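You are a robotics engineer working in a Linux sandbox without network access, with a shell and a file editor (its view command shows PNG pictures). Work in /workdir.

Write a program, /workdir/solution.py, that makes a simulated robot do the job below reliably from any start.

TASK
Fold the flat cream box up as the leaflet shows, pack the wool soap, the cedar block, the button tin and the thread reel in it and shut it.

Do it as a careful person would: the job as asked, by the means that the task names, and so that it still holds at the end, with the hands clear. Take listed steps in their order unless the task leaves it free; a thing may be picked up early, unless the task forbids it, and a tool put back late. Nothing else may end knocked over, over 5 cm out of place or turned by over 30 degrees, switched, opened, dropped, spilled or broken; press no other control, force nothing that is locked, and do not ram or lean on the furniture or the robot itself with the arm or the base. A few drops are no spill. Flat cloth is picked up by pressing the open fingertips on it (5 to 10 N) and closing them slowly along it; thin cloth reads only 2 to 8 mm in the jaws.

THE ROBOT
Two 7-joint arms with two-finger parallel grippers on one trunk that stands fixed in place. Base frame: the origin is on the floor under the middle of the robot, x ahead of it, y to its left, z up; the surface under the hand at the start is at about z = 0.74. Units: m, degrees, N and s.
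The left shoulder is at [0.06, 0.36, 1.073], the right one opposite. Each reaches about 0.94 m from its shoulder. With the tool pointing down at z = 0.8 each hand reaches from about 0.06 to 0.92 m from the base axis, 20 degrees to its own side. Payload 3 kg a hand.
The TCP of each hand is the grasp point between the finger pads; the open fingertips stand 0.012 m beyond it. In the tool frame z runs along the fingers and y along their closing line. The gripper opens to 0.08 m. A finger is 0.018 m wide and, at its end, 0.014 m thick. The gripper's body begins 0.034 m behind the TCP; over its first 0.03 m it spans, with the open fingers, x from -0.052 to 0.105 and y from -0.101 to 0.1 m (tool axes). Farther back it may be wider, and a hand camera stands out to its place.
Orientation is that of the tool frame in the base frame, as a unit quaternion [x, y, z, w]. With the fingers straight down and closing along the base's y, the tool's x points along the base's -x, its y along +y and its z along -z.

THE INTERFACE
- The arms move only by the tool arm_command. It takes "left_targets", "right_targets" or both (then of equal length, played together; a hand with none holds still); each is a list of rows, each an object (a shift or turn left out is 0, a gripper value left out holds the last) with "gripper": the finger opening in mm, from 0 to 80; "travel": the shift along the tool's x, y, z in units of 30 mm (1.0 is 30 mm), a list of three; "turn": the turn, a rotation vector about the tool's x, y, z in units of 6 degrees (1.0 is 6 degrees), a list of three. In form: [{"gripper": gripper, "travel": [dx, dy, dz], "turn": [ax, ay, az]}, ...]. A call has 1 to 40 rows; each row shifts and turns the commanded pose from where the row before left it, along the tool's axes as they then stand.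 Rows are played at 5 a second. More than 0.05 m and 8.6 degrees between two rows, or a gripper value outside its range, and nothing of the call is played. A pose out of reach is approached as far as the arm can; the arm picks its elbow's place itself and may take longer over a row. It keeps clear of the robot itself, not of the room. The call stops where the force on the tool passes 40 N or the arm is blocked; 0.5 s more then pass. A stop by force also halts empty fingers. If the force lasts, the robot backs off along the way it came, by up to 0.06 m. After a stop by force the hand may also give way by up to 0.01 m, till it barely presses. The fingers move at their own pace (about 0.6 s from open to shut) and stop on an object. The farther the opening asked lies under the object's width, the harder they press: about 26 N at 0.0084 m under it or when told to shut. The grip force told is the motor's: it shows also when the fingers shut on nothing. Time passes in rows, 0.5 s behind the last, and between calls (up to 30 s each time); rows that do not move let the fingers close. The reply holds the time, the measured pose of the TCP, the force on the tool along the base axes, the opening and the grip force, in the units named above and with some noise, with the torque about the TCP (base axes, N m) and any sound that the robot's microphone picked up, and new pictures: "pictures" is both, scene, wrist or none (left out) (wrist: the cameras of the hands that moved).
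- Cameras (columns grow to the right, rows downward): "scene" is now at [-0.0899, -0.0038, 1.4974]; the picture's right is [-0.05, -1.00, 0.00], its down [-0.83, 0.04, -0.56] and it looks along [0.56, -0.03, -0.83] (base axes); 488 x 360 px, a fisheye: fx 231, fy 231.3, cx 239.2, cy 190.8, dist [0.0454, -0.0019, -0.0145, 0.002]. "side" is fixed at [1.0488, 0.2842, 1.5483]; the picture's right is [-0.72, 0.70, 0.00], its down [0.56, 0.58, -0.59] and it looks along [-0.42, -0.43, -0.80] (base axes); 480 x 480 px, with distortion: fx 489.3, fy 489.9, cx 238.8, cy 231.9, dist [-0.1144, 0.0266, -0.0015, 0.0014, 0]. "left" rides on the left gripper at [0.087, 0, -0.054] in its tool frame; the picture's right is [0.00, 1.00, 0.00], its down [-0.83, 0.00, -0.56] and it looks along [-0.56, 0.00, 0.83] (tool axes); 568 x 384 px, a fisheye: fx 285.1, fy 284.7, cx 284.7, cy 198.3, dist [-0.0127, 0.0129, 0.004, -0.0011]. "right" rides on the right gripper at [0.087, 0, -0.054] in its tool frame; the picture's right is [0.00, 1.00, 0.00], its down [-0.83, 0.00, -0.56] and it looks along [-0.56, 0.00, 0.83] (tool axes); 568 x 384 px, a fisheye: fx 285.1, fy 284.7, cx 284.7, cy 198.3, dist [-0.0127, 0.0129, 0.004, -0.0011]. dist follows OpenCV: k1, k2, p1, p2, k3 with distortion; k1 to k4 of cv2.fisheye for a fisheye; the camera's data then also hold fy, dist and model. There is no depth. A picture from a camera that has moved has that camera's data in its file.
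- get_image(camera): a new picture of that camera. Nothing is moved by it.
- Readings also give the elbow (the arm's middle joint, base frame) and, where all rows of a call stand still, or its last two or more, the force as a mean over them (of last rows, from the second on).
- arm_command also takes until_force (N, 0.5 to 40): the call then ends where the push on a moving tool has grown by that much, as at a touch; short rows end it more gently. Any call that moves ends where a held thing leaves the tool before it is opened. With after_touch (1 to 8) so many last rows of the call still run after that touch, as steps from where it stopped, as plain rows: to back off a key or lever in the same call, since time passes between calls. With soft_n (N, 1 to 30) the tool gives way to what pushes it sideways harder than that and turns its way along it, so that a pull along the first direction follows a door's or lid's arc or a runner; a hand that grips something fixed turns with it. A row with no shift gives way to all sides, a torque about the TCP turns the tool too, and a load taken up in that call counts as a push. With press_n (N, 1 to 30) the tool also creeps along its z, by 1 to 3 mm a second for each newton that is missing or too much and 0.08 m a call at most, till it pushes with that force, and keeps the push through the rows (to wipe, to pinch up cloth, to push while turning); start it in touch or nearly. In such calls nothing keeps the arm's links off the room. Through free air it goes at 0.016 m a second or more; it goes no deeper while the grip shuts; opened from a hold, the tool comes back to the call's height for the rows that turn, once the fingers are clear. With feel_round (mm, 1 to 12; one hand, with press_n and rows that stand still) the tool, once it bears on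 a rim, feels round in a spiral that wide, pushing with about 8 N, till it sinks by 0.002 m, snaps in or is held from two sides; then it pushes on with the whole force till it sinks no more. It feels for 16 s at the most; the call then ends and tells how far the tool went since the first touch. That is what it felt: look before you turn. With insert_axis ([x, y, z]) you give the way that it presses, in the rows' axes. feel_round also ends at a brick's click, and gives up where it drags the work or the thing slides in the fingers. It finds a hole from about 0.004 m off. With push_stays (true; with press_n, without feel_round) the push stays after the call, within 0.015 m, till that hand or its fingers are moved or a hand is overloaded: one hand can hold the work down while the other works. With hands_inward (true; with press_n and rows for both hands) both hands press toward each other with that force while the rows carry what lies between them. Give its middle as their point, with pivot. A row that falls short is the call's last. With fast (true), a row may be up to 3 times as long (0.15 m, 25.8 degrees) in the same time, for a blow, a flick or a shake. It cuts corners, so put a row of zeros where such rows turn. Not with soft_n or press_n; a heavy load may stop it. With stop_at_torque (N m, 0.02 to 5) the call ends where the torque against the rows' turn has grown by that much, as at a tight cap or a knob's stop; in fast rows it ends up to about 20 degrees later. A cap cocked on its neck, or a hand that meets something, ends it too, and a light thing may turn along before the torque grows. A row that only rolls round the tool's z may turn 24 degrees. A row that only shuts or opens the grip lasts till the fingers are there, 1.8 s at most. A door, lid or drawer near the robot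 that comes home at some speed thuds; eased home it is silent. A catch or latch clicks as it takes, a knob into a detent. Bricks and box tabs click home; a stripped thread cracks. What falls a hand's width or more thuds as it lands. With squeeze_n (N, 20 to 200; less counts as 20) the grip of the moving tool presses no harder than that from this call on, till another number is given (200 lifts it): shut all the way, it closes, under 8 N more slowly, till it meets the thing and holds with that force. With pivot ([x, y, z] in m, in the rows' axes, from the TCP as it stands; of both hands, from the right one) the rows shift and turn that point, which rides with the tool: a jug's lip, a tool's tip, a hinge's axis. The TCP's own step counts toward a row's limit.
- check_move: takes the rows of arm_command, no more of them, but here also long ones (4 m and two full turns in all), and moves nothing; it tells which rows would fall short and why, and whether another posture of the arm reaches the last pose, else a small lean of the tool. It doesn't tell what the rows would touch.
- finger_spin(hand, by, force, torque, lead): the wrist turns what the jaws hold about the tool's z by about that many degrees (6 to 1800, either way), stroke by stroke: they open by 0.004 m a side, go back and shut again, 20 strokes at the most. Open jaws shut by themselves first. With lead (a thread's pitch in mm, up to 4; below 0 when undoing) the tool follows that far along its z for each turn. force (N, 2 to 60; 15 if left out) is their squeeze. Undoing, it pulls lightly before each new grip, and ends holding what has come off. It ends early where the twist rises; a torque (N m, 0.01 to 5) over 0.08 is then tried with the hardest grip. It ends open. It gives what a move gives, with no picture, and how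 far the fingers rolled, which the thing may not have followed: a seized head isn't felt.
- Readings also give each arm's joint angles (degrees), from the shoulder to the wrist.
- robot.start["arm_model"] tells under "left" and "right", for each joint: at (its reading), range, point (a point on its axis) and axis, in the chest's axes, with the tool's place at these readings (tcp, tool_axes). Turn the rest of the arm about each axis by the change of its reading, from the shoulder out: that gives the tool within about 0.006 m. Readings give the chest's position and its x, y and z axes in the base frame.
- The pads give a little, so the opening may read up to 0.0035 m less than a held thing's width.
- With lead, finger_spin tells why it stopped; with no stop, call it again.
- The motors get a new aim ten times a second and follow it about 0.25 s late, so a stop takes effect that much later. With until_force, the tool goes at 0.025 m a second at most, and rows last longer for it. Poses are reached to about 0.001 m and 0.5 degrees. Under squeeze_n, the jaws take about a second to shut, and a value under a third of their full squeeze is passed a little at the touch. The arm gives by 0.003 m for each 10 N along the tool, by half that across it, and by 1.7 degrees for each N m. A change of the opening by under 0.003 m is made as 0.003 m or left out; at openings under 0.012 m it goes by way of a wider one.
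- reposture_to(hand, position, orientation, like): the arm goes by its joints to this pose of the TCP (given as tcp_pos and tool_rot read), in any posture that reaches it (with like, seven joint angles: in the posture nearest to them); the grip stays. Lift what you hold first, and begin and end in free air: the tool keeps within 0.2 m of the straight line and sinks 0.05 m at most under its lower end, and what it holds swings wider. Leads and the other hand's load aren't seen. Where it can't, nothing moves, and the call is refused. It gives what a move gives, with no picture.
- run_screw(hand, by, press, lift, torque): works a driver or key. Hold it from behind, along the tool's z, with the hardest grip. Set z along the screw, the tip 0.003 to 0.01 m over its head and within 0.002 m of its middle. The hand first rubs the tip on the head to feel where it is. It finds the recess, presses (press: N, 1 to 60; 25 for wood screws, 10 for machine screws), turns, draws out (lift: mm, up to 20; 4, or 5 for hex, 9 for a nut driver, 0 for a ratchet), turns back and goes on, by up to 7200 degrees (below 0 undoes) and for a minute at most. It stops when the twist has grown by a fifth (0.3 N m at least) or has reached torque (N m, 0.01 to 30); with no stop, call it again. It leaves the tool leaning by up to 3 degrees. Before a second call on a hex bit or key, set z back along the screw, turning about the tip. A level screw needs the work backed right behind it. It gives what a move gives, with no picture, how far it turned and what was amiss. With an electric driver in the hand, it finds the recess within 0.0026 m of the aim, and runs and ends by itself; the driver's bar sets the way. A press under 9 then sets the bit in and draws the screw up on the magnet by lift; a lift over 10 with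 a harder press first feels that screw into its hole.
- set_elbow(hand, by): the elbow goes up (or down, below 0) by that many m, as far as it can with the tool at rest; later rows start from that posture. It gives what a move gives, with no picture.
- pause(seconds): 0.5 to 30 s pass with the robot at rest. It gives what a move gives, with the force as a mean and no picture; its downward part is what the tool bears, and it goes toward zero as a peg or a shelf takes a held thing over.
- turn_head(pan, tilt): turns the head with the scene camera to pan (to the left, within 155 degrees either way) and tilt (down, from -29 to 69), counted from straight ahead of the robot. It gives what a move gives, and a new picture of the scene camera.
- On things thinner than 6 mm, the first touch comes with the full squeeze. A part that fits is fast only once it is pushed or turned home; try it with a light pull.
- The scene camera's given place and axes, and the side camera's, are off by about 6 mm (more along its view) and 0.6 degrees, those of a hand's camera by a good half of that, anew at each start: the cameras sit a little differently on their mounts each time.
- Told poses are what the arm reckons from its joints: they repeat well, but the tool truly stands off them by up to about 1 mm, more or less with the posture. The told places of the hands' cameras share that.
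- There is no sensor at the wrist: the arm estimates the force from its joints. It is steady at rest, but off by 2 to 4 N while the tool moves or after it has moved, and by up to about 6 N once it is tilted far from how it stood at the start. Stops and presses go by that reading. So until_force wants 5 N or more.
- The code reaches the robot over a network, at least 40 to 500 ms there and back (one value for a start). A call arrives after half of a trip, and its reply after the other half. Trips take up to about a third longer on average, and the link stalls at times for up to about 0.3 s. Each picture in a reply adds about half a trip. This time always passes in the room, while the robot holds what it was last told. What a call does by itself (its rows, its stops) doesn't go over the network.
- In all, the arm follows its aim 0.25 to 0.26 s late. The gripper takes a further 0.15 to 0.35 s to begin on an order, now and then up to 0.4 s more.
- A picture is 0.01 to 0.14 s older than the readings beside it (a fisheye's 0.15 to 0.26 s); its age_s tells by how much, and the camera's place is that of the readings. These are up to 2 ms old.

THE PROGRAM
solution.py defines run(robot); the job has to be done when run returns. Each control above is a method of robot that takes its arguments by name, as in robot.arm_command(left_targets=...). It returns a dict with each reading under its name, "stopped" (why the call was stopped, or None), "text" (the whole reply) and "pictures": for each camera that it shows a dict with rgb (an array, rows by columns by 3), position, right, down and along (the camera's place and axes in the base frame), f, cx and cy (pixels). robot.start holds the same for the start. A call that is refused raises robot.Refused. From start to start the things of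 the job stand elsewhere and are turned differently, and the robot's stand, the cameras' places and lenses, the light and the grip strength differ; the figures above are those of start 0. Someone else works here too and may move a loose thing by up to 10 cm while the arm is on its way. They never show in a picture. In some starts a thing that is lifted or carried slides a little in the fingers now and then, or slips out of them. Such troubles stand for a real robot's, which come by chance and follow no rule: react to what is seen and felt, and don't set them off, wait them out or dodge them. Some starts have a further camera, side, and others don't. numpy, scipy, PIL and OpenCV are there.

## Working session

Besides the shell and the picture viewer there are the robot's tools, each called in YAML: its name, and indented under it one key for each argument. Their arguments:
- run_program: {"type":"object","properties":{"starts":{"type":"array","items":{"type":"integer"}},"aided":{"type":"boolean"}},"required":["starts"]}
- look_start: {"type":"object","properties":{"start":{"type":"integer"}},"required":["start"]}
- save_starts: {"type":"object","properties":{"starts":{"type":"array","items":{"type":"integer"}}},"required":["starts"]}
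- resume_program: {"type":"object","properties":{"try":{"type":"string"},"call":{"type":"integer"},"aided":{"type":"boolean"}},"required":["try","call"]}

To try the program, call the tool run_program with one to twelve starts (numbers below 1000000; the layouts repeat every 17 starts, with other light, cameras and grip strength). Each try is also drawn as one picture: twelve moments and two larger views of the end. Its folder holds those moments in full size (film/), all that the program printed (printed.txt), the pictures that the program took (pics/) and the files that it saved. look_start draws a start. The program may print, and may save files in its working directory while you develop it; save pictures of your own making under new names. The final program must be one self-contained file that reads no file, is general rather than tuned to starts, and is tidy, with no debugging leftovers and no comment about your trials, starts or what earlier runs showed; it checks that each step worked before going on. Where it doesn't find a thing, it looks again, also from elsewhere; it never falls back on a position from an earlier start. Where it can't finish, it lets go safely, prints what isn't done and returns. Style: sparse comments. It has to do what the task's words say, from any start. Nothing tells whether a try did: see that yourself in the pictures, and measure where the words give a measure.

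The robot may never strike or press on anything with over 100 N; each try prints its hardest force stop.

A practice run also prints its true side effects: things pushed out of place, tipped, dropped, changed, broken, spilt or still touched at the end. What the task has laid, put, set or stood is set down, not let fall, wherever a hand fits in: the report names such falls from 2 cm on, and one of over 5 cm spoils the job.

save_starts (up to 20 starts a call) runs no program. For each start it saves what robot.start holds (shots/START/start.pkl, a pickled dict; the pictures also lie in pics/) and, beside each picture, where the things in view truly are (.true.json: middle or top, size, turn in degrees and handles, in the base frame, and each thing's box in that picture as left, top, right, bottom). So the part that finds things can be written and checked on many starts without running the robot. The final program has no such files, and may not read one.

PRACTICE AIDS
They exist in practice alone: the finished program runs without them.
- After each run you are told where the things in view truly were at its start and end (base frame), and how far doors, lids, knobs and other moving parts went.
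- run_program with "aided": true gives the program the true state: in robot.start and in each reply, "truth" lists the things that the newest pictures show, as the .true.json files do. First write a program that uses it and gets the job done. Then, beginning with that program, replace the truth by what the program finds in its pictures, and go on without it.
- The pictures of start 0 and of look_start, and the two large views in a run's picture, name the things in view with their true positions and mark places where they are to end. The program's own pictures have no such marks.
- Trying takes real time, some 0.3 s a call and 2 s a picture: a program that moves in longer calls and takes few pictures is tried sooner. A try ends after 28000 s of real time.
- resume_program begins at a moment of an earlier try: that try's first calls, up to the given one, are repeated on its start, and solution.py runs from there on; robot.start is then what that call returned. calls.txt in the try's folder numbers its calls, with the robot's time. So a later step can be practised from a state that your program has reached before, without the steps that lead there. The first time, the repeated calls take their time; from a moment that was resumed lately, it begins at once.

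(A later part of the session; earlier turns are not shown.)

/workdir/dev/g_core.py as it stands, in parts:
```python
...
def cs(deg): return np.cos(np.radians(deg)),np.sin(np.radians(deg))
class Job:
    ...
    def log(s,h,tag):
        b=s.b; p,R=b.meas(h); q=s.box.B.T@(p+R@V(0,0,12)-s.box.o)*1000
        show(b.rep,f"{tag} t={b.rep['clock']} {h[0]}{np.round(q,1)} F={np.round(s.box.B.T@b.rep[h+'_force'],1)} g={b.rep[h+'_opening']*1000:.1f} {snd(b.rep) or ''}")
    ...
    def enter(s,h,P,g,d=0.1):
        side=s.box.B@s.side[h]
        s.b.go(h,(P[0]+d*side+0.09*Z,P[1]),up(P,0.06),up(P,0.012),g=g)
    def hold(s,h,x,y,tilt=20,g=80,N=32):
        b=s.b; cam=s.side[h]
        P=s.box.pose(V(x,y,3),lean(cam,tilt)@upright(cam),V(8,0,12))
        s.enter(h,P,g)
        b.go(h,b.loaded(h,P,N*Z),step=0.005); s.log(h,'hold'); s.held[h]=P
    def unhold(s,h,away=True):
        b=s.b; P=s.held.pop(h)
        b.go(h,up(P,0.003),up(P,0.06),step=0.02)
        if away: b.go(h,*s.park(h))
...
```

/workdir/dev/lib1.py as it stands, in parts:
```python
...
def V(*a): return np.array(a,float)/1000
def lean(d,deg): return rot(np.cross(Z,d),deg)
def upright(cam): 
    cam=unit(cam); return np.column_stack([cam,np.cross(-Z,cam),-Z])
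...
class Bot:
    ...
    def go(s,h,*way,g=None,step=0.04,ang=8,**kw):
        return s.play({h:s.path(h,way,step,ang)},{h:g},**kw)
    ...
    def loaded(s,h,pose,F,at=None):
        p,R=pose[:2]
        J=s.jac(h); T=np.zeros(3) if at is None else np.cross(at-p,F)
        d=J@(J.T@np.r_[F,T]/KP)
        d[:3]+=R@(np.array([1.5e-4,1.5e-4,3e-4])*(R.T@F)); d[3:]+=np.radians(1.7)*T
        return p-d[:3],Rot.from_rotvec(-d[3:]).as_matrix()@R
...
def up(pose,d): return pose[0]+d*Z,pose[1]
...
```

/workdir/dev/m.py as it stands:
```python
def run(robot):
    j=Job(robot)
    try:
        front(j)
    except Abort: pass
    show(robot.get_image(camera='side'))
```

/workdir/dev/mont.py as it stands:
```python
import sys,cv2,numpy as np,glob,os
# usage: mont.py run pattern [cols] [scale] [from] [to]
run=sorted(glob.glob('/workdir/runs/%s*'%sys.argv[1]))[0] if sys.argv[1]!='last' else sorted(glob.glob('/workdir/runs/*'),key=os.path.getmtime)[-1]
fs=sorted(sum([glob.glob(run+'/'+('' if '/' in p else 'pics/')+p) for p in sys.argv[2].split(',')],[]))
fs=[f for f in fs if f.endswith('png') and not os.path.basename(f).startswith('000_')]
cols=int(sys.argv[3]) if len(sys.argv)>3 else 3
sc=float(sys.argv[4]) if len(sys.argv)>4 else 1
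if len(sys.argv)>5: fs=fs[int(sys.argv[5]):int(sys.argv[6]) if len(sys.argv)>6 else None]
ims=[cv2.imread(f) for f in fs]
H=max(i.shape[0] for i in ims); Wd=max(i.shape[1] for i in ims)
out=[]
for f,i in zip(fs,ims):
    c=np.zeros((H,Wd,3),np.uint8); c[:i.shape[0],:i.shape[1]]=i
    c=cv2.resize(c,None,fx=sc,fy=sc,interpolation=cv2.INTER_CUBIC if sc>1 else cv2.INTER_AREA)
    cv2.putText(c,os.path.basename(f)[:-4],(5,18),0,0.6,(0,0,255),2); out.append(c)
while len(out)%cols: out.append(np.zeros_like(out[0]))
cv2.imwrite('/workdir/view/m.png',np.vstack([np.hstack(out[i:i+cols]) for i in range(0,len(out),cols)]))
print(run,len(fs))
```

View /workdir/view/m.png

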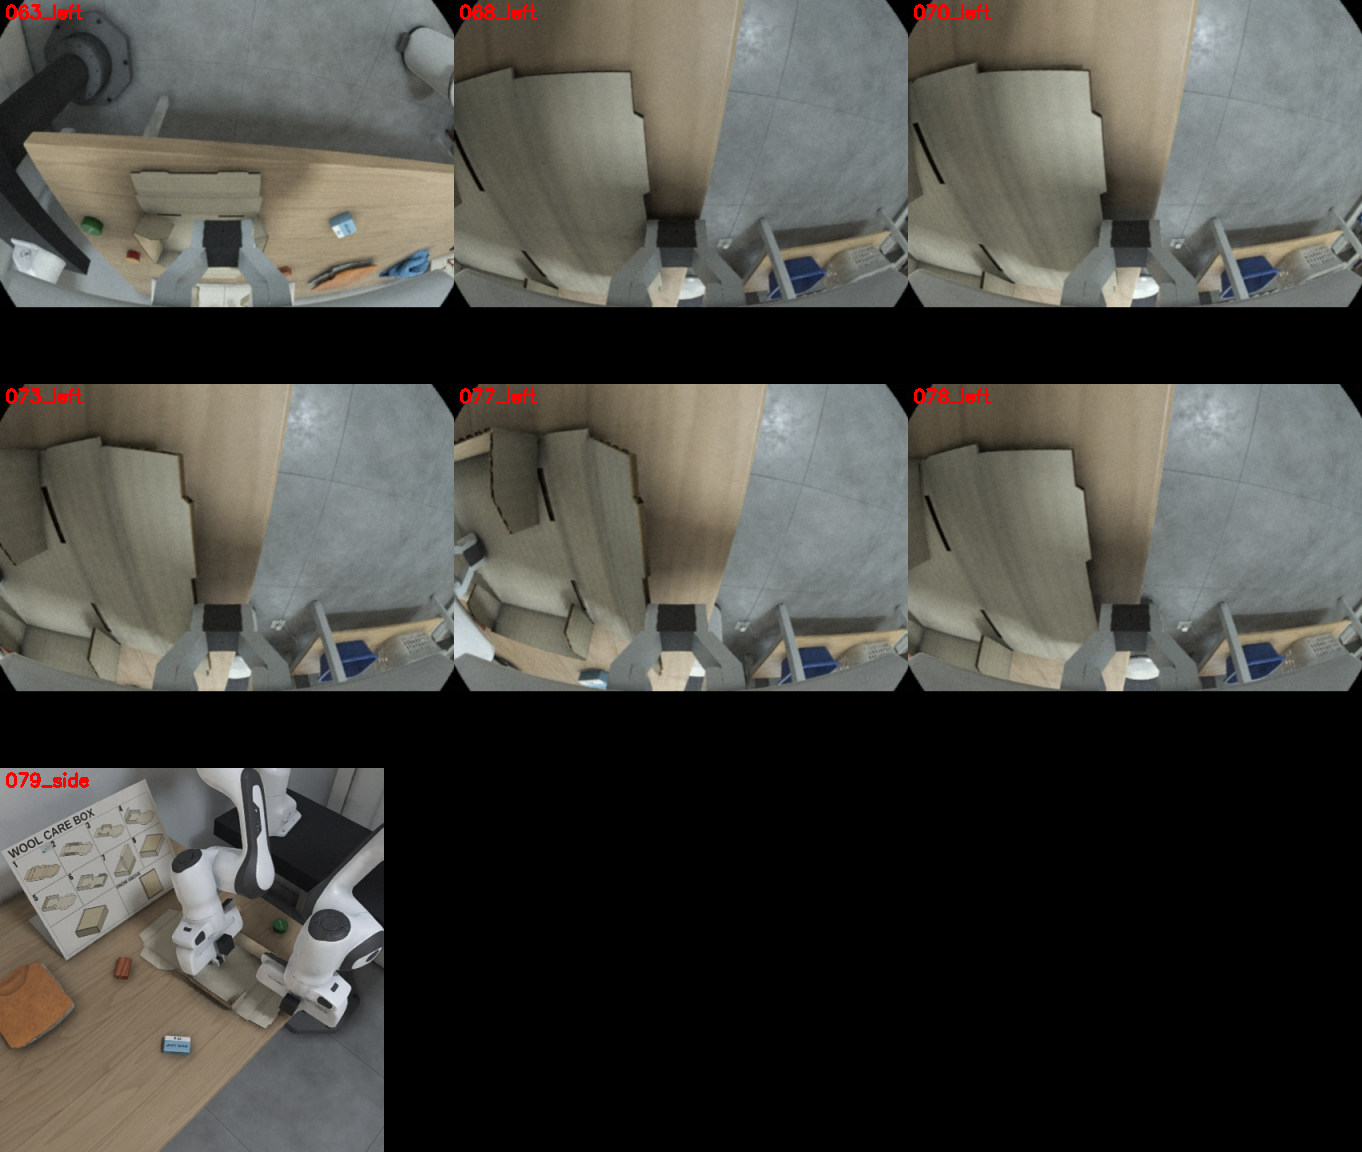

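```bash
cd /workdir/dev; cat > g_front.py <<'EOF'
def front(s):
    b,box=s.b,s.box; h=s.F; L=81; out=-Y; hinge=V(0,-66,0)
    s.hold(s.K,0,52,tilt=24,g=0,N=28)
    R0=upright(X*np.sign((box.B@X)[0])*-1)
    def pose(y,z,al=0,g=0): return box.pose(V(0,y,z),lean(out,al)@R0,V(0,(12+g/2)*np.sign(R0[1,1]),12))+(g,)
    def face(th,r=L):
        c,n=cs(th); return np.array([-66-r*c-1.5*n,1.5+r*n-1.5*c])
    def edge(th,al,F,drop=0,N=0):
        c,n=cs(th); q=face(th,L-F*0.35)-drop*np.array([-cs(90-al)[0],cs(90-al)[1]])
        return b.loaded(h,pose(*q,al),box.B@(out*c+Z*n)*F+N*Z)
    P=pose(-152,0,-3); s.enter(h,P,0,d=0.02)
    b.go(h,up(P,0.002),b.loaded(h,P,3*Z),step=0.005); s.log(h,'down')
    Fr=5
    b.go(h,edge(0,-3,Fr,N=3),step=0.003); s.log(h,'push')
    b.go(h,*[edge(th,np.interp(th,[5,40],[-3,12]),Fr) for th in range(5,41,5)],pictures='wrist'); s.log(h,'lifted')
    for q in [(-115,56,15),(-100,56,15),(-85,56,15),(-70,56,15,20),(-60,56,15,40),(-50,56,15,40),(-40,56,12,40),(-32,52,10,40),(-28,45,8,40)]:
        b.go(h,pose(*q),step=0.005,pictures='wrist' if q[0] in (-85,-50,-28) else 'none'); s.log(h,str(q))
EOF
cat lib1.py g_core.py g_front.py m.py > ../solution.py
```

```text
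(no output)
```

resume_program:
  try: "023_start0"
  call: 46
  aided: true

```text
start 0: the program ran to its end; ended at 147 s after 15 calls; force stops 0; side effects: care box is still touched; care box inner is still touched; picture: runs/025_start0/film.png
truly, at the start (base frame, m): flat cream box middle [0.593, -0.021, 0.741], turned -175.0 degrees; wool soap middle [0.826, 0.025, 0.749], turned -48.0 degrees; flat cream box inside top [0.593, -0.022, 0.743], turned -175.0 degrees; cedar block middle [0.783, -0.215, 0.749], turned -140.0 degrees; button tin middle [0.395, -0.03, 0.749], turned 49.0 degrees; thread reel middle [0.446, -0.148, 0.75], turned 32.0 degrees; flat cream box right lid wing middle [0.518, -0.198, 0.741], turned to 0.0 degrees (shut 90.0, open 0.0); flat cream box lid flap middle [0.615, -0.264, 0.741], turned to 0.0 degrees (shut 90.0, open 0.0); box leaflet middle [0.661, -0.431, 0.873], turned -180.0 degrees; flat cream box lid middle [0.608, -0.187, 0.741], turned to -0.0 degrees (shut 90.0, open 0.0); flat cream box right back ear middle [0.501, -0.115, 0.741], turned to 0.0 degrees (shut 90.0, open 0.0); flat cream box back wall middle [0.601, -0.107, 0.741], turned to -0.0 degrees (shut 90.0, open 0.0); flat cream box inner wall middle [0.581, 0.11, 0.741], turned to 0.0 degrees (shut 90.0, open 0.0); flat cream box left lid wing middle [0.7, -0.182, 0.741], turned to 0.0 degrees (shut 90.0, open 0.0); flat cream box right side middle [0.492, -0.03, 0.741], turned to 0.0 degrees (shut 90.0, open 0.0); flat cream box wall top middle [0.583, 0.088, 0.741], turned to -0.0 degrees (shut 90.0, open 0.0)
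truly, at the end (base frame, m): flat cream box middle [0.598, -0.023, 0.741], turned -174.0 degrees; wool soap middle [0.826, 0.025, 0.749], turned -48.0 degrees; flat cream box inside top [0.598, -0.024, 0.743], turned -174.0 degrees; cedar block middle [0.783, -0.215, 0.749], turned -140.0 degrees; button tin middle [0.395, -0.03, 0.749], turned 49.0 degrees; thread reel middle [0.446, -0.148, 0.75], turned 32.0 degrees; flat cream box wall top middle [0.593, 0.029, 0.781], turned to 33.8 degrees (shut 90.0, open 0.0); flat cream box inner wall middle [0.595, 0.01, 0.792], turned to 10.0 degrees (shut 90.0, open 0.0); flat cream box front wall middle [0.592, 0.038, 0.76], turned to 107.5 degrees (shut 90.0, open 0.0); flat cream box back wall middle [0.606, -0.109, 0.742], turned to 0.6 degrees (shut 90.0, open 0.0); flat cream box right back ear middle [0.535, -0.092, 0.768], turned to 91.0 degrees (shut 90.0, open 0.0); flat cream box left back ear middle [0.673, -0.079, 0.768], turned to 89.6 degrees (shut 90.0, open 0.0); flat cream box right front ear middle [0.515, 0.011, 0.764], turned to 151.1 degrees (shut 90.0, open 0.0); flat cream box left front ear middle [0.672, 0.027, 0.764], turned to 150.8 degrees (shut 90.0, open 0.0); flat cream box right side middle [0.509, -0.032, 0.759], turned to 65.9 degrees (shut 90.0, open 0.0); flat cream box left side middle [0.687, -0.014, 0.759], turned to 65.8 degrees (shut 90.0, open 0.0)
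truly, parts that move: flat cream box right lid wing turns from 90 (shut) to 0 (open) degrees: 0 at the start, 0 to 0 on the way, 0 at the end; flat cream box lid flap turns from 90 (shut) to 0 (open) degrees: 0 at the start, 0 to 0 on the way, 0 at the end; flat cream box lid turns from 90 (shut) to 0 (open) degrees: -0 at the start, -0 to -0 on the way, -0 at the end; flat cream box right back ear turns from 90 (shut) to 0 (open) degrees: 0 at the start, 0 to 91 on the way, 91 at the end; flat cream box back wall turns from 90 (shut) to 0 (open) degrees: -0 at the start, -0 to 1.8 on the way, 0.6 at the end; flat cream box inner wall turns from 90 (shut) to 0 (open) degrees: 0 at the start, 0 to 12.7 on the way, 10 at the end; flat cream box left lid wing turns from 90 (shut) to 0 (open) degrees: 0 at the start, 0 to 0 on the way, 0 at the end; flat cream box right side turns from 90 (shut) to 0 (open) degrees: 0 at the start, 0 to 72.4 on the way, 65.9 at the end
```

```bash
cd /workdir; cat $(ls -dt runs/*|head -1)/log.txt; python3 dev/mont.py last '*left.png,*side.png,*right.png' 3 0.8 -5
```

```text
hold t=127.4 r[ 0.6 44.4  6.2] F=[ 2.9  1.  25.9] g=0.0  | box=[0.597, -0.022, 0.741] -174.0 t0, Lbe=89.6, Lfe=87.9, Lside=73.3, Rbe=91.0, Rfe=90.7, Rside=72.4, front=0.6
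down t=132.5 l[  -0.2 -163.5    0.8] F=[1.9 0.8 1.9] g=0.0  | box=[0.597, -0.022, 0.741] -174.0 t0, Lbe=89.6, Lfe=87.9, Lside=73.3, Rbe=91.0, Rfe=90.7, Rside=72.4, front=0.6
push t=133.7 l[  -0.3 -162.5    1. ] F=[  2.5 -15.2   5.8] g=0.0  | box=[0.597, -0.022, 0.741] -174.0 t0, Lbe=89.6, Lfe=87.9, Lside=73.3, Rbe=91.0, Rfe=90.7, Rside=72.4
lifted t=136.0 l[  -0.7 -140.6   48.2] F=[ 3.6 -3.6  1.4] g=0.0  | box=[0.597, -0.023, 0.741] -174.0 t0, Lbe=89.6, Lfe=87.9, Lside=73.3, Rbe=91.0, Rfe=90.6, Rside=72.4, front=26.8, inner=12.5, top=14.1
(-115, 56, 15) t=137.3 l[  -1.6 -128.9   53.6] F=[ 1.2 -3.5  0.1] g=0.0  | box=[0.598, -0.023, 0.741] -174.0 t0, Lbe=89.6, Lfe=87.9, Lside=73.3, Rbe=91.0, Rfe=90.6, Rside=72.4, front=31.5, inner=12.7, top=24.6
(-100, 56, 15) t=138.7 l[  -1.5 -113.7   53.4] F=[-0.9 -5.   2.3] g=0.0  | box=[0.598, -0.023, 0.741] -174.0 t0, Lbe=89.6, Lfe=87.9, Lside=73.3, Rbe=91.0, Rfe=90.6, Rside=72.4, front=47.7, inner=8.5, top=20.3
(-85, 56, 15) t=140.2 l[ -1.9 -97.9  53.9] F=[-0.1 -3.3  3. ] g=0.0  | box=[0.598, -0.023, 0.741] -174.0 t0, Lbe=89.6, Lfe=87.9, Lside=73.3, Rbe=91.0, Rfe=90.6, Rside=72.4, front=65.0, inner=5.6, top=16.8
(-70, 56, 15, 20) t=141.8 l[ -1.4 -92.5  51.2] F=[-0.5 -1.3  2.5] g=19.6  | box=[0.598, -0.023, 0.741] -174.0 t0, Lbe=89.6, Lfe=87.9, Lside=73.3, Rbe=91.0, Rfe=90.6, Rside=72.4, front=82.9, inner=3.9, top=14.2
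(-60, 56, 15, 40) t=143.1 l[ -1.  -91.6  48. ] F=[ 0.5 -1.6  3.3] g=39.2  | box=[0.598, -0.023, 0.741] -174.0 t0, Lbe=89.6, Lfe=101.6, Lside=73.2, Rbe=91.0, Rfe=101.0, Rside=72.4, front=93.5, inner=3.8, top=14.3
(-50, 56, 15, 40) t=144.1 l[ -0.9 -83.3  47. ] F=[ 1. -6.  0.] g=38.8  | box=[0.598, -0.023, 0.742] -174.0 t0, Lbe=89.6, Lfe=133.1, Lside=70.2, Rbe=91.0, Rfe=136.1, Rside=71.2, front=100.7, inner=4.0, top=16.7
(-40, 56, 12, 40) t=145.4 l[ -1.1 -75.3  49.1] F=[ 0.3 -7.6  0.1] g=38.1  | box=[0.598, -0.023, 0.744] -174.0 t2, Lbe=89.6, Lfe=150.2, Lside=68.8, Rbe=91.0, Rfe=152.0, Rside=69.1, back=1.8, front=105.6, inner=7.3, top=23.3
   gap (6, 1) of 2
(-32, 52, 10, 40) t=146.4 l[ -1.4 -66.2  47.3] F=[ 0.8 -5.8  3.5] g=38.5  | box=[0.598, -0.023, 0.741] -174.0 t0, Lbe=89.6, Lfe=151.1, Lside=66.4, Rbe=91.0, Rfe=151.5, Rside=66.5, back=0.6, front=107.2, inner=10.0, top=34.1
   gap (-3, 1) of 2
 | box=[0.598, -0.023, 0.741] -174.0 t0, Lbe=89.6, Lfe=150.8, Lside=66.0, Rbe=91.0, Rfe=151.2, Rside=66.1, back=0.6, front=107.4, inner=10.0, top=34.0
/workdir/runs/025_start0 5
```

View /workdir/view/m.png

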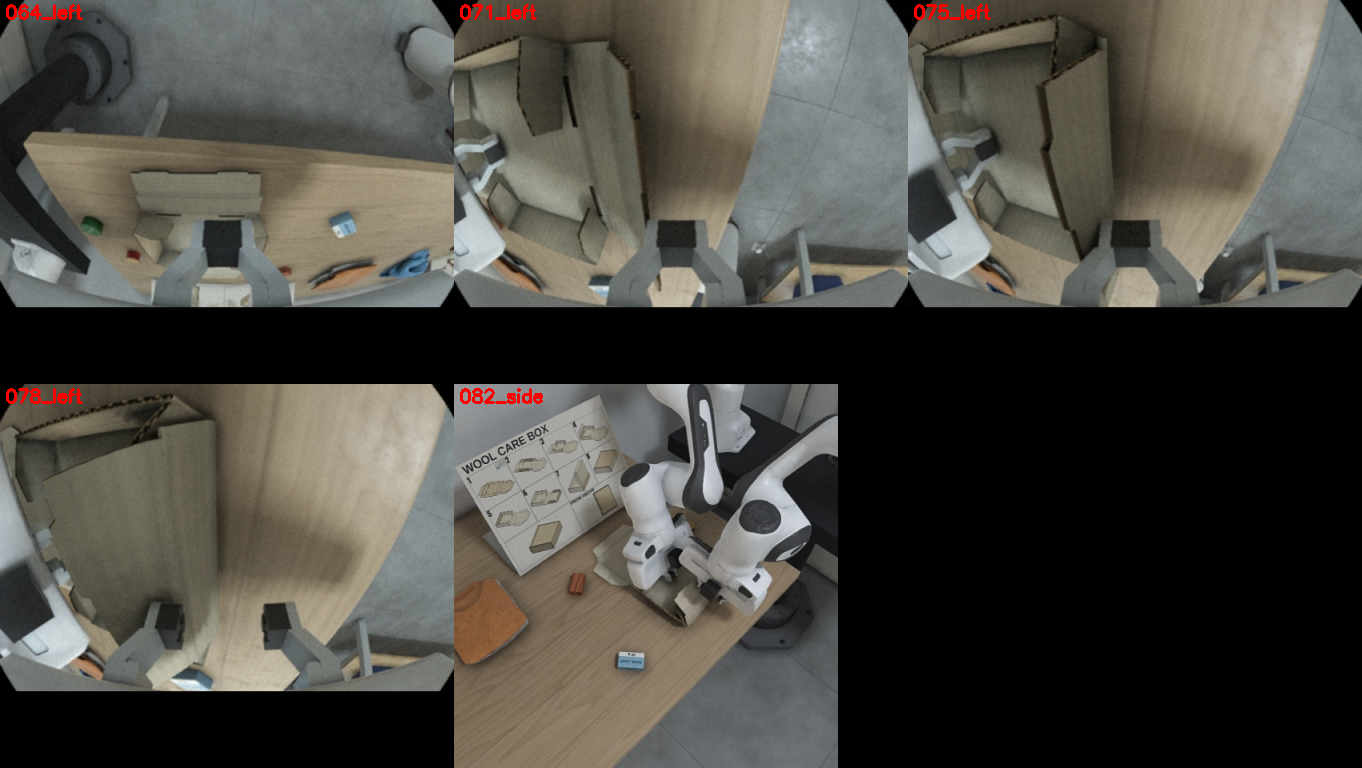

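```bash
cd /workdir/dev; cat > g_front.py <<'EOF'
def chain(f,t,i,r):
    p=np.array([-66,1.5])
    for a,l in ((f,39.4),(f+t,7),(f+t+i,r)):
        c,n=cs(a); p=p+l*np.array([-c,n])
    return p-1.5*np.array([n,c])
def front(s):
    b,box=s.b,s.box; h=s.F; L=81; out=-Y; hinge=V(0,-66,0)
    s.hold(s.K,0,52,tilt=24,g=0,N=28)
    R0=upright(X*np.sign((box.B@X)[0])*-1)
    def pose(y,z,al=0,g=0): return box.pose(V(0,y,z),lean(out,al)@R0,V(0,(12+g/2)*np.sign(R0[1,1]),12))+(g,)
    def face(th,r=L):
        c,n=cs(th); return np.array([-66-r*c-1.5*n,1.5+r*n-1.5*c])
    def edge(th,al,F,drop=0,N=0):
        c,n=cs(th); q=face(th,L-F*0.35)-drop*np.array([-cs(90-al)[0],cs(90-al)[1]])
        return b.loaded(h,pose(*q,al),box.B@(out*c+Z*n)*F+N*Z)
    P=pose(-152,0,-3); s.enter(h,P,0,d=0.02)
    b.go(h,up(P,0.002),b.loaded(h,P,3*Z),step=0.005); s.log(h,'down')
    Fr=5
    b.go(h,edge(0,-3,Fr,N=3),step=0.003); s.log(h,'push')
    b.go(h,*[edge(th,np.interp(th,[5,40],[-3,12]),Fr) for th in range(5,41,5)]); s.log(h,'lifted')
    for q,al in [((33,24,13,31),12),((42,28,15,29),10),((52,33,18,28),8),((62,38,22,28),6),((72,43,27,28),4),((79,48,32,28),2)]:
        b.go(h,pose(*chain(*q),al),step=0.005,pictures='wrist' if q[0] in (52,79) else 'none'); s.log(h,str(q))
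    s.unhold(s.K,False); p,R=b.aim[s.K]; b.go(s.K,(p+box.B@V(0,50,30),R)); s.log(h,'alone')
    y,z=chain(79,48,32,28)
    b.go(h,*[pose(y,z,0,g) for g in (8,16,24,32,40)]); s.log(h,'open')
    for q in [(-29,44,0,40),(-27,38,0,40),(-27,30,0,38),(-28,22,0,34),(-30,14,0,30),(-31,7,0,28),(-36,7,0,24),(-40,7,0,18),(-43,7,0,14),(-45,7,0,10),(-47,7,0,7)]:
        b.go(h,pose(*q),step=0.004,pictures='wrist' if q[1] in (30,14) or q[3] in (18,7) else 'none'); s.log(h,str(q))
    b.go(h,pose(-36,7,0,30),pose(-36,70,0,30),step=0.01,pictures='both'); s.log(h,'left')
EOF
cat lib1.py g_core.py g_front.py m.py > ../solution.py
```

```text
(no output)
```

resume_program:
  try: "023_start0"
  call: 46
  aided: true

```text
start 0: the program ran to its end; ended at 143 s after 12 calls; force stops 0; side effects: care box is still touched; care box inner is still touched; picture: runs/026_start0/film.png
truly, at the start (base frame, m): flat cream box middle [0.593, -0.021, 0.741], turned -175.0 degrees; wool soap middle [0.826, 0.025, 0.749], turned -48.0 degrees; flat cream box inside top [0.593, -0.022, 0.743], turned -175.0 degrees; cedar block middle [0.783, -0.215, 0.749], turned -140.0 degrees; button tin middle [0.395, -0.03, 0.749], turned 49.0 degrees; thread reel middle [0.446, -0.148, 0.75], turned 32.0 degrees; flat cream box right lid wing middle [0.518, -0.198, 0.741], turned to 0.0 degrees (shut 90.0, open 0.0); flat cream box lid flap middle [0.615, -0.264, 0.741], turned to 0.0 degrees (shut 90.0, open 0.0); box leaflet middle [0.661, -0.431, 0.873], turned -180.0 degrees; flat cream box lid middle [0.608, -0.187, 0.741], turned to -0.0 degrees (shut 90.0, open 0.0); flat cream box right back ear middle [0.501, -0.115, 0.741], turned to 0.0 degrees (shut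 90.0, open 0.0); flat cream box back wall middle [0.601, -0.107, 0.741], turned to -0.0 degrees (shut 90.0, open 0.0); flat cream box inner wall middle [0.581, 0.11, 0.741], turned to 0.0 degrees (shut 90.0, open 0.0); flat cream box left lid wing middle [0.7, -0.182, 0.741], turned to 0.0 degrees (shut 90.0, open 0.0); flat cream box right side middle [0.492, -0.03, 0.741], turned to 0.0 degrees (shut 90.0, open 0.0); flat cream box wall top middle [0.583, 0.088, 0.741], turned to -0.0 degrees (shut 90.0, open 0.0)
truly, at the end (base frame, m): flat cream box middle [0.598, -0.023, 0.741], turned -174.0 degrees; wool soap middle [0.826, 0.025, 0.749], turned -48.0 degrees; flat cream box inside top [0.598, -0.024, 0.743], turned -174.0 degrees; cedar block middle [0.783, -0.215, 0.749], turned -140.0 degrees; button tin middle [0.395, -0.03, 0.749], turned 49.0 degrees; thread reel middle [0.446, -0.148, 0.75], turned 32.0 degrees; flat cream box inner wall middle [0.592, 0.04, 0.796], turned to 11.3 degrees (shut 90.0, open 0.0); flat cream box wall top middle [0.59, 0.056, 0.78], turned to 60.3 degrees (shut 90.0, open 0.0); flat cream box back wall middle [0.606, -0.108, 0.742], turned to 0.0 degrees (shut 90.0, open 0.0); flat cream box front wall middle [0.591, 0.051, 0.76], turned to 67.3 degrees (shut 90.0, open 0.0); flat cream box right back ear middle [0.538, -0.092, 0.767], turned to 91.0 degrees (shut 90.0, open 0.0); flat cream box left back ear middle [0.67, -0.079, 0.766], turned to 89.6 degrees (shut 90.0, open 0.0); flat cream box right front ear middle [0.528, 0.034, 0.767], turned to 90.6 degrees (shut 90.0, open 0.0); flat cream box left front ear middle [0.655, 0.047, 0.767], turned to 87.9 degrees (shut 90.0, open 0.0); flat cream box right side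 middle [0.511, -0.031, 0.76], turned to 72.4 degrees (shut 90.0, open 0.0); flat cream box left side middle [0.685, -0.014, 0.76], turned to 73.3 degrees (shut 90.0, open 0.0)
truly, parts that move: flat cream box right lid wing turns from 90 (shut) to 0 (open) degrees: 0 at the start, 0 to 0 on the way, 0 at the end; flat cream box lid flap turns from 90 (shut) to 0 (open) degrees: 0 at the start, 0 to 0 on the way, 0 at the end; flat cream box lid turns from 90 (shut) to 0 (open) degrees: -0 at the start, -0 to -0 on the way, 0 at the end; flat cream box right back ear turns from 90 (shut) to 0 (open) degrees: 0 at the start, 0 to 91 on the way, 91 at the end; flat cream box back wall turns from 90 (shut) to 0 (open) degrees: -0 at the start, -0 to -0 on the way, 0 at the end; flat cream box inner wall turns from 90 (shut) to 0 (open) degrees: 0 at the start, 0 to 14.1 on the way, 11.3 at the end; flat cream box left lid wing turns from 90 (shut) to 0 (open) degrees: 0 at the start, 0 to 0 on the way, 0 at the end; flat cream box right side turns from 90 (shut) to 0 (open) degrees: 0 at the start, 0 to 72.4 on the way, 72.4 at the end
```

```bash
cd /workdir; cat $(ls -dt runs/*|head -1)/log.txt | sed 's/Lbe=[0-9.]*, //; s/Rbe=[0-9.]*, //'; python3 dev/mont.py last '*left.png,*side.png,*right.png' 3 0.8 -8
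```

```text
hold t=127.5 r[ 1.3 44.3  6.2] F=[ 6.7 -0.3 26.2] g=0.0  | box=[0.596, -0.022, 0.741] -174.0 t0, Lfe=87.9, Lside=73.3, Rfe=90.7, Rside=72.4, front=0.6
down t=132.6 l[  -0.  -164.     0.8] F=[ 1.5 -0.2  1.5] g=0.0  | box=[0.597, -0.022, 0.741] -174.0 t0, Lside=73.3, Rfe=90.7, Rside=72.4, front=0.6
push t=133.9 l[  -0.4 -162.5    0.7] F=[  2.1 -14.5   5.4] g=0.0  | box=[0.597, -0.022, 0.741] -174.0 t0, Lfe=87.9, Lside=73.3, Rfe=90.7, Rside=72.4
lifted t=136.2 l[  -0.7 -141.4   47.9] F=[ 2.6 -4.8  1.8] g=0.0  | box=[0.598, -0.023, 0.741] -174.0 t0, Lfe=87.9, Lside=73.3, Rfe=90.6, Rside=72.4, front=26.4, inner=12.4, top=14.0
(33, 24, 13, 31) t=137.4 l[  -0.9 -128.7   55.9] F=[ 4.4 -4.5  3. ] g=0.0  | box=[0.598, -0.023, 0.741] -174.0 t0, Lfe=87.9, Lside=73.3, Rfe=90.6, Rside=72.4, front=29.3, inner=14.1, top=27.8
(42, 28, 15, 29) t=138.7 l[  -1.2 -115.3   62.1] F=[-0.8 -4.8  3.2] g=0.0  | box=[0.598, -0.023, 0.741] -174.0 t0, Lfe=87.9, Lside=73.3, Rfe=90.6, Rside=72.4, front=37.3, inner=12.4, top=36.6
(52, 33, 18, 28) t=140.1 l[ -1.2 -99.6  66.8] F=[ 0.2 -3.2  2. ] g=0.0  | box=[0.598, -0.023, 0.741] -174.0 t0, Lfe=87.9, Lside=73.3, Rfe=90.6, Rside=72.4, front=46.3, inner=12.4, top=44.5
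(62, 38, 22, 28) t=141.6 l[ -1.1 -82.3  68. ] F=[ 1.6 -3.3  3.3] g=0.0  | box=[0.598, -0.023, 0.741] -174.0 t0, Lfe=87.9, Lside=73.3, Rfe=90.6, Rside=72.4, front=56.6, inner=11.9, top=52.6
   gap (5, 3) of 4
(72, 43, 27, 28) t=143.0 l[ -1.  -66.1  64.4] F=[ 2.3 -0.4  1.8] g=0.0  | box=[0.598, -0.023, 0.741] -174.0 t0, Lfe=87.9, Lside=73.3, Rfe=90.6, Rside=72.4, front=67.3, inner=11.3, top=60.3
   gap (-7, 2) of 3
 | box=[0.598, -0.023, 0.741] -174.0 t0, Lfe=87.9, Lside=73.3, Rfe=90.6, Rside=72.4, front=67.3, inner=11.3, top=60.3
/workdir/runs/026_start0 3
```

View /workdir/view/m.png

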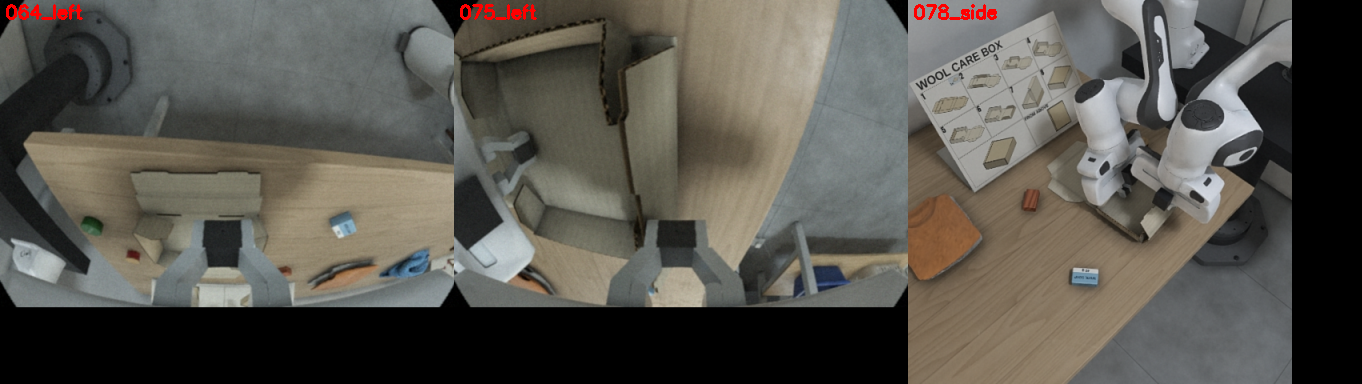

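```bash
cd /workdir/dev; python3 - <<'EOF'
s=open('g_front.py').read()
a=s.index("    for q,al in [((33"); 
s=s[:a]+'''    W=[((33,24,13,31),13),((42,32,12,29),15),((52,41,12,28),16),((62,50,12,28),16),((70,57,12,28),16),((77,63,12,28),16)]
    b.go(h,*[pose(*chain(*q),al) for q,al in W],step=0.005,pictures='wrist'); s.log(h,'over')
    s.unhold(s.K,False); p,R=b.aim[s.K]; b.go(s.K,(p+box.B@V(0,50,30),R)); s.log(h,'alone')
    y,z=chain(81,70,12,29)
    b.go(h,pose(y,z,0,0),step=0.004,ang=4); s.log(h,'upright')
    b.go(h,*[pose(y,z,0,g) for g in (8,16,24,32,40)]); s.log(h,'open')
    for q in [(-32,48,0,40),(-29,44,0,40),(-27,38,0,40),(-27,30,0,38),(-28,22,0,34),(-30,14,0,30),(-31,7,0,28),(-36,7,0,24),(-40,7,0,18),(-43,7,0,14),(-45,7,0,10),(-47,7,0,7)]:
        b.go(h,pose(*q),step=0.004,pictures='wrist' if q[1] in (30,14) or q[3] in (18,7) else 'none'); s.log(h,str(q))
    b.go(h,pose(-36,7,0,30),pose(-36,70,0,30),step=0.01,pictures='both'); s.log(h,'left')
'''
open('g_front.py','w').write(s)
EOF
cat lib1.py g_core.py g_front.py m.py > ../solution.py
```

```text
(no output)
```

resume_program:
  try: "023_start0"
  call: 46
  aided: true

```text
start 0: the program ran to its end; ended at 141 s after 8 calls; force stops 0; side effects: care box is still touched; care box inner is still touched; picture: runs/027_start0/film.png
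truly, at the start (base frame, m): flat cream box middle [0.593, -0.021, 0.741], turned -175.0 degrees; wool soap middle [0.826, 0.025, 0.749], turned -48.0 degrees; flat cream box inside top [0.593, -0.022, 0.743], turned -175.0 degrees; cedar block middle [0.783, -0.215, 0.749], turned -140.0 degrees; button tin middle [0.395, -0.03, 0.749], turned 49.0 degrees; thread reel middle [0.446, -0.148, 0.75], turned 32.0 degrees; flat cream box right lid wing middle [0.518, -0.198, 0.741], turned to 0.0 degrees (shut 90.0, open 0.0); flat cream box lid flap middle [0.615, -0.264, 0.741], turned to 0.0 degrees (shut 90.0, open 0.0); box leaflet middle [0.661, -0.431, 0.873], turned -180.0 degrees; flat cream box lid middle [0.608, -0.187, 0.741], turned to -0.0 degrees (shut 90.0, open 0.0); flat cream box right back ear middle [0.501, -0.115, 0.741], turned to 0.0 degrees (shut 90.0, open 0.0); flat cream box back wall middle [0.601, -0.107, 0.741], turned to -0.0 degrees (shut 90.0, open 0.0); flat cream box inner wall middle [0.581, 0.11, 0.741], turned to 0.0 degrees (shut 90.0, open 0.0); flat cream box left lid wing middle [0.7, -0.182, 0.741], turned to 0.0 degrees (shut 90.0, open 0.0); flat cream box right side middle [0.492, -0.03, 0.741], turned to 0.0 degrees (shut 90.0, open 0.0); flat cream box wall top middle [0.583, 0.088, 0.741], turned to -0.0 degrees (shut 90.0, open 0.0)
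truly, at the end (base frame, m): flat cream box middle [0.598, -0.023, 0.741], turned -174.0 degrees; wool soap middle [0.826, 0.025, 0.749], turned -48.0 degrees; flat cream box inside top [0.598, -0.024, 0.743], turned -174.0 degrees; cedar block middle [0.783, -0.215, 0.749], turned -140.0 degrees; button tin middle [0.395, -0.03, 0.749], turned 49.0 degrees; thread reel middle [0.446, -0.148, 0.75], turned 32.0 degrees; flat cream box inner wall middle [0.593, 0.022, 0.8], turned to 9.7 degrees (shut 90.0, open 0.0); flat cream box wall top middle [0.592, 0.037, 0.783], turned to 26.8 degrees (shut 90.0, open 0.0); flat cream box back wall middle [0.606, -0.108, 0.742], turned to 0.0 degrees (shut 90.0, open 0.0); flat cream box front wall middle [0.591, 0.041, 0.761], turned to 96.8 degrees (shut 90.0, open 0.0); flat cream box right back ear middle [0.538, -0.092, 0.767], turned to 91.0 degrees (shut 90.0, open 0.0); flat cream box left back ear middle [0.67, -0.079, 0.767], turned to 89.6 degrees (shut 90.0, open 0.0); flat cream box right front ear middle [0.526, 0.024, 0.767], turned to 115.1 degrees (shut 90.0, open 0.0); flat cream box left front ear middle [0.659, 0.036, 0.767], turned to 116.5 degrees (shut 90.0, open 0.0); flat cream box right side middle [0.51, -0.031, 0.76], turned to 71.6 degrees (shut 90.0, open 0.0); flat cream box left side middle [0.685, -0.014, 0.76], turned to 72.2 degrees (shut 90.0, open 0.0)
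truly, parts that move: flat cream box right lid wing turns from 90 (shut) to 0 (open) degrees: 0 at the start, 0 to 0 on the way, 0 at the end; flat cream box lid flap turns from 90 (shut) to 0 (open) degrees: 0 at the start, 0 to 0 on the way, 0 at the end; flat cream box lid turns from 90 (shut) to 0 (open) degrees: -0 at the start, -0 to -0 on the way, -0 at the end; flat cream box right back ear turns from 90 (shut) to 0 (open) degrees: 0 at the start, 0 to 91 on the way, 91 at the end; flat cream box back wall turns from 90 (shut) to 0 (open) degrees: -0 at the start, -0 to -0 on the way, 0 at the end; flat cream box inner wall turns from 90 (shut) to 0 (open) degrees: 0 at the start, 0 to 12.5 on the way, 9.7 at the end; flat cream box left lid wing turns from 90 (shut) to 0 (open) degrees: 0 at the start, 0 to 0 on the way, 0 at the end; flat cream box right side turns from 90 (shut) to 0 (open) degrees: 0 at the start, 0 to 72.4 on the way, 71.6 at the end
```

```bash
cd /workdir; cat $(ls -dt runs/*|head -1)/log.txt | sed 's/Lbe=[0-9.]*, //; s/Rbe=[0-9.]*, //' | tail -n +4; python3 dev/mont.py last '*left.png,*side.png,*right.png' 3 0.8 -7
```

```text
lifted t=136.0 l[  -0.7 -140.6   48.2] F=[ 3.6 -3.6  1.4] g=0.0  | box=[0.597, -0.023, 0.741] -174.0 t0, Lfe=87.9, Lside=73.3, Rfe=90.6, Rside=72.4, front=26.8, inner=12.5, top=14.1
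over t=140.6 l[ -0.9 -57.4  57.6] F=[ 1.  -1.1  3.5] g=0.0  | box=[0.598, -0.023, 0.741] -174.0 t0, Lfe=116.4, Lside=72.5, Rfe=115.0, Rside=71.9, front=96.7, inner=9.7, top=26.8
   gap (-2, 3) of 4
 | box=[0.598, -0.023, 0.741] -174.0 t0, Lfe=116.5, Lside=72.3, Rfe=115.1, Rside=71.7, front=96.8, inner=9.7, top=26.8
/workdir/runs/027_start0 3
```

View /workdir/view/m.png

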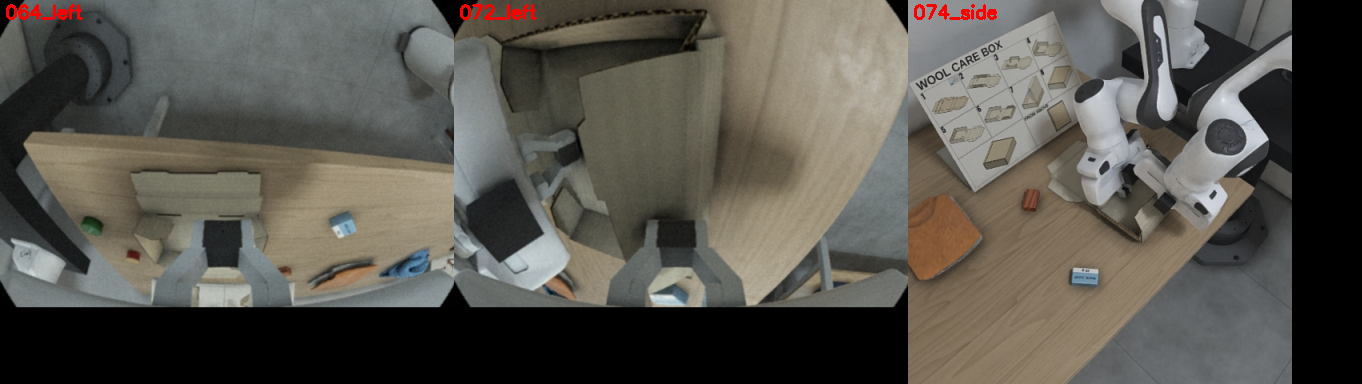

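```bash
cd /workdir/dev; python3 - <<'EOF'
s=open('g_front.py').read()
a=s.index("    b.go(h,*[edge(th,np.interp(th,[5,40]"); c=s.index("    y,z=chain(81,70")
s=s[:a]+'''    b.go(h,*[edge(th,-3,Fr) for th in range(5,21,5)]); s.log(h,'lifted')
    W=[((15,18,12,33.5),-3),((18,30,12,33),-3),((21,42,12,32.5),-3),((25,54,12,32),-3)]
    b.go(h,*[pose(*chain(*q),al) for q,al in W],step=0.005); s.log(h,'bent')
    W=[((33,58,12,31.5),0),((42,59,12,31),5),((52,60,12,31),10)]
    b.go(h,*[pose(*chain(*q),al) for q,al in W],step=0.005); s.log(h,'rising')
    W=[((62,61,12,31),16),((70,62,12,31),16),((77,63,12,31),16)]
    b.go(h,*[pose(*chain(*q),al) for q,al in W],step=0.005,pictures='wrist'); s.log(h,'over')
    P=s.held.pop(s.K); b.go(s.K,up(P,0.004),(P[0]+box.B@V(0,35,8),P[1]),(P[0]+box.B@V(0,70,70),P[1]),step=0.02); s.log(h,'alone')
'''+s[c:].replace('chain(81,70,12,29)','chain(81,70,12,31)')
open('g_front.py','w').write(s)
EOF
cat lib1.py g_core.py g_front.py m.py > ../solution.py
```

```text
(no output)
```

resume_program:
  try: "023_start0"
  call: 46
  aided: true

```text
start 0: the program ran to its end; ended at 155 s after 19 calls; force stops 1, the hardest at 41 N; side effects: care box inner is still touched; picture: runs/028_start0/film.png
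truly, at the start (base frame, m): flat cream box middle [0.593, -0.021, 0.741], turned -175.0 degrees; wool soap middle [0.826, 0.025, 0.749], turned -48.0 degrees; flat cream box inside top [0.593, -0.022, 0.743], turned -175.0 degrees; cedar block middle [0.783, -0.215, 0.749], turned -140.0 degrees; button tin middle [0.395, -0.03, 0.749], turned 49.0 degrees; thread reel middle [0.446, -0.148, 0.75], turned 32.0 degrees; flat cream box right lid wing middle [0.518, -0.198, 0.741], turned to 0.0 degrees (shut 90.0, open 0.0); flat cream box lid flap middle [0.615, -0.264, 0.741], turned to 0.0 degrees (shut 90.0, open 0.0); box leaflet middle [0.661, -0.431, 0.873], turned -180.0 degrees; flat cream box lid middle [0.608, -0.187, 0.741], turned to -0.0 degrees (shut 90.0, open 0.0); flat cream box right back ear middle [0.501, -0.115, 0.741], turned to 0.0 degrees (shut 90.0, open 0.0); flat cream box back wall middle [0.601, -0.107, 0.741], turned to -0.0 degrees (shut 90.0, open 0.0); flat cream box inner wall middle [0.581, 0.11, 0.741], turned to 0.0 degrees (shut 90.0, open 0.0); flat cream box left lid wing middle [0.7, -0.182, 0.741], turned to 0.0 degrees (shut 90.0, open 0.0); flat cream box right side middle [0.492, -0.03, 0.741], turned to 0.0 degrees (shut 90.0, open 0.0); flat cream box wall top middle [0.583, 0.088, 0.741], turned to -0.0 degrees (shut 90.0, open 0.0)
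truly, at the end (base frame, m): flat cream box middle [0.601, -0.031, 0.741], turned -174.0 degrees; wool soap middle [0.826, 0.025, 0.749], turned -48.0 degrees; flat cream box inside top [0.601, -0.033, 0.743], turned -174.0 degrees; cedar block middle [0.783, -0.215, 0.749], turned -140.0 degrees; button tin middle [0.395, -0.03, 0.749], turned 49.0 degrees; thread reel middle [0.446, -0.148, 0.75], turned 32.0 degrees; flat cream box wall top middle [0.594, 0.038, 0.78], turned to 94.2 degrees (shut 90.0, open 0.0); flat cream box inner wall middle [0.596, 0.016, 0.78], turned to 7.9 degrees (shut 90.0, open 0.0); flat cream box front wall middle [0.594, 0.038, 0.761], turned to 79.9 degrees (shut 90.0, open 0.0); flat cream box right front ear middle [0.537, 0.017, 0.761], turned to 110.5 degrees (shut 90.0, open 0.0); flat cream box left front ear middle [0.654, 0.03, 0.761], turned to 107.0 degrees (shut 90.0, open 0.0); flat cream box back wall middle [0.609, -0.117, 0.741], turned to -0.0 degrees (shut 90.0, open 0.0); flat cream box right back ear middle [0.548, -0.1, 0.761], turned to 90.9 degrees (shut 90.0, open 0.0); flat cream box left back ear middle [0.666, -0.089, 0.761], turned to 89.5 degrees (shut 90.0, open 0.0); flat cream box lid middle [0.617, -0.198, 0.742], turned to 0.0 degrees (shut 90.0, open 0.0); flat cream box right side middle [0.52, -0.039, 0.761], turned to 89.8 degrees (shut 90.0, open 0.0)
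truly, parts that move: flat cream box right lid wing turns from 90 (shut) to 0 (open) degrees: 0 at the start, 0 to 0 on the way, 0 at the end; flat cream box lid flap turns from 90 (shut) to 0 (open) degrees: 0 at the start, 0 to 0 on the way, 0 at the end; flat cream box lid turns from 90 (shut) to 0 (open) degrees: -0 at the start, -0 to -0 on the way, 0 at the end; flat cream box right back ear turns from 90 (shut) to 0 (open) degrees: 0 at the start, 0 to 91 on the way, 90.9 at the end; flat cream box back wall turns from 90 (shut) to 0 (open) degrees: -0 at the start, -0 to -0 on the way, -0 at the end; flat cream box inner wall turns from 90 (shut) to 0 (open) degrees: 0 at the start, 0 to 14 on the way, 7.9 at the end; flat cream box left lid wing turns from 90 (shut) to 0 (open) degrees: 0 at the start, 0 to 0 on the way, 0 at the end; flat cream box right side turns from 90 (shut) to 0 (open) degrees: 0 at the start, 0 to 92.4 on the way, 89.8 at the end
```

```bash
cd /workdir; cat $(ls -dt runs/*|head -1)/log.txt | sed 's/Lbe=[0-9.]*, //; s/Rbe=[0-9.]*, //' | tail -n +4; python3 dev/mont.py last '*left.png,*side.png,*right.png' 3 0.8 -7
```

```text
lifted t=135.2 l[  -0.3 -155.4   26.5] F=[ 1.9 -8.1  1.1] g=0.0  | box=[0.597, -0.022, 0.741] -174.0 t0, Lfe=87.9, Lside=73.3, Rfe=90.7, Rside=72.4, front=10.1, inner=8.6, top=9.7
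bent t=138.2 l[  -0.4 -116.9   57.4] F=[-0.9 -3.5  0.1] g=0.0  | box=[0.598, -0.023, 0.741] -174.0 t0, Lfe=87.9, Lside=73.3, Rfe=90.6, Rside=72.4, front=20.1, inner=12.9, top=59.5
rising t=140.5 l[ -0.5 -82.8  64.1] F=[ 0.6 -1.3  0.8] g=0.0  | box=[0.598, -0.022, 0.741] -174.0 t0, Lfe=87.9, Lside=73.3, Rfe=90.6, Rside=72.4, front=48.6, inner=9.7, top=66.6
over t=142.5 l[ -0.6 -54.   58.3] F=[ 0.3 -0.9  2.2] g=0.0  | box=[0.598, -0.022, 0.741] -174.0 t0, Lfe=89.8, Lside=73.3, Rfe=90.7, Rside=72.4, front=74.3, inner=9.3, top=66.6
alone t=144.7 l[ -0.9 -54.   58.4] F=[0.4 0.1 3.3] g=0.0  | box=[0.598, -0.024, 0.741] -174.0 t0, Lfe=88.3, Rfe=90.7, Rside=72.5, front=73.1, inner=9.1, top=67.4
upright t=146.1 l[ -1.  -47.9  56.8] F=[ 3.7 -0.1  4.6] g=0.0  | box=[0.598, -0.024, 0.741] -174.0 t0, Lfe=98.3, Rfe=99.8, Rside=74.0, front=77.7, inner=11.8, top=69.7
open t=147.7 l[ -1.3 -67.5  56.2] F=[1.9 1.7 4.6] g=39.9  | box=[0.599, -0.03, 0.741] -174.0 t0, Lfe=91.4, Rfe=93.5, Rside=75.2, front=70.7, inner=10.7, top=75.9
(-32, 48, 0, 40) t=148.8 l[ -1.3 -62.2  52.5] F=[4.3 2.2 8.4] g=40.3  | box=[0.599, -0.03, 0.741] -174.0 t0, Lfe=100.2, Rfe=102.5, Rside=76.8, front=76.0, inner=12.1, top=76.2
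(-29, 44, 0, 40) t=149.8 l[ -1.3 -58.1  48.7] F=[6.4 3.1 8.1] g=40.3  | box=[0.599, -0.03, 0.741] -174.0 t0, Lfe=107.2, Rfe=109.8, Rside=79.1, front=80.3, inner=13.3, top=76.6
(-27, 38, 0, 40) t=150.8 l[ -1.5 -54.9  45. ] F=[ 2.4  3.8 12.1] g=40.6  | box=[0.599, -0.03, 0.741] -174.0 t0, Lfe=114.2, Rfe=117.1, Rside=82.4, front=84.4, inner=14.0, top=77.9
(-27, 30, 0, 38) t=152.1 l[ -1.6 -55.2  39.1] F=[ 6.5  0.4 17.7] g=37.4  | box=[0.599, -0.03, 0.741] -174.0 t0, Lfe=113.2, Rfe=117.3, Rside=92.3, front=81.4, inner=11.0, top=93.6
(-28, 22, 0, 34) t=153.3 l[ -1.8 -53.1  38.6] F=[12.8 -3.8 34.1] g=32.9  | box=[0.6, -0.03, 0.741] -174.0 t0, Lfe=112.6, Rfe=116.7, Rside=92.4, front=81.1, inner=10.9, top=94.2
STOP stopped in row 2 (left hand): the force on the tool passed its limit at 41 N (the readings are from after the stop); the commanded pose is now the measured one []
 | box=[0.601, -0.031, 0.741] -174.0 t0, Lfe=107.0, Rfe=110.5, Rside=89.8, front=79.9, inner=7.9, top=94.2
/workdir/runs/028_start0 5
```

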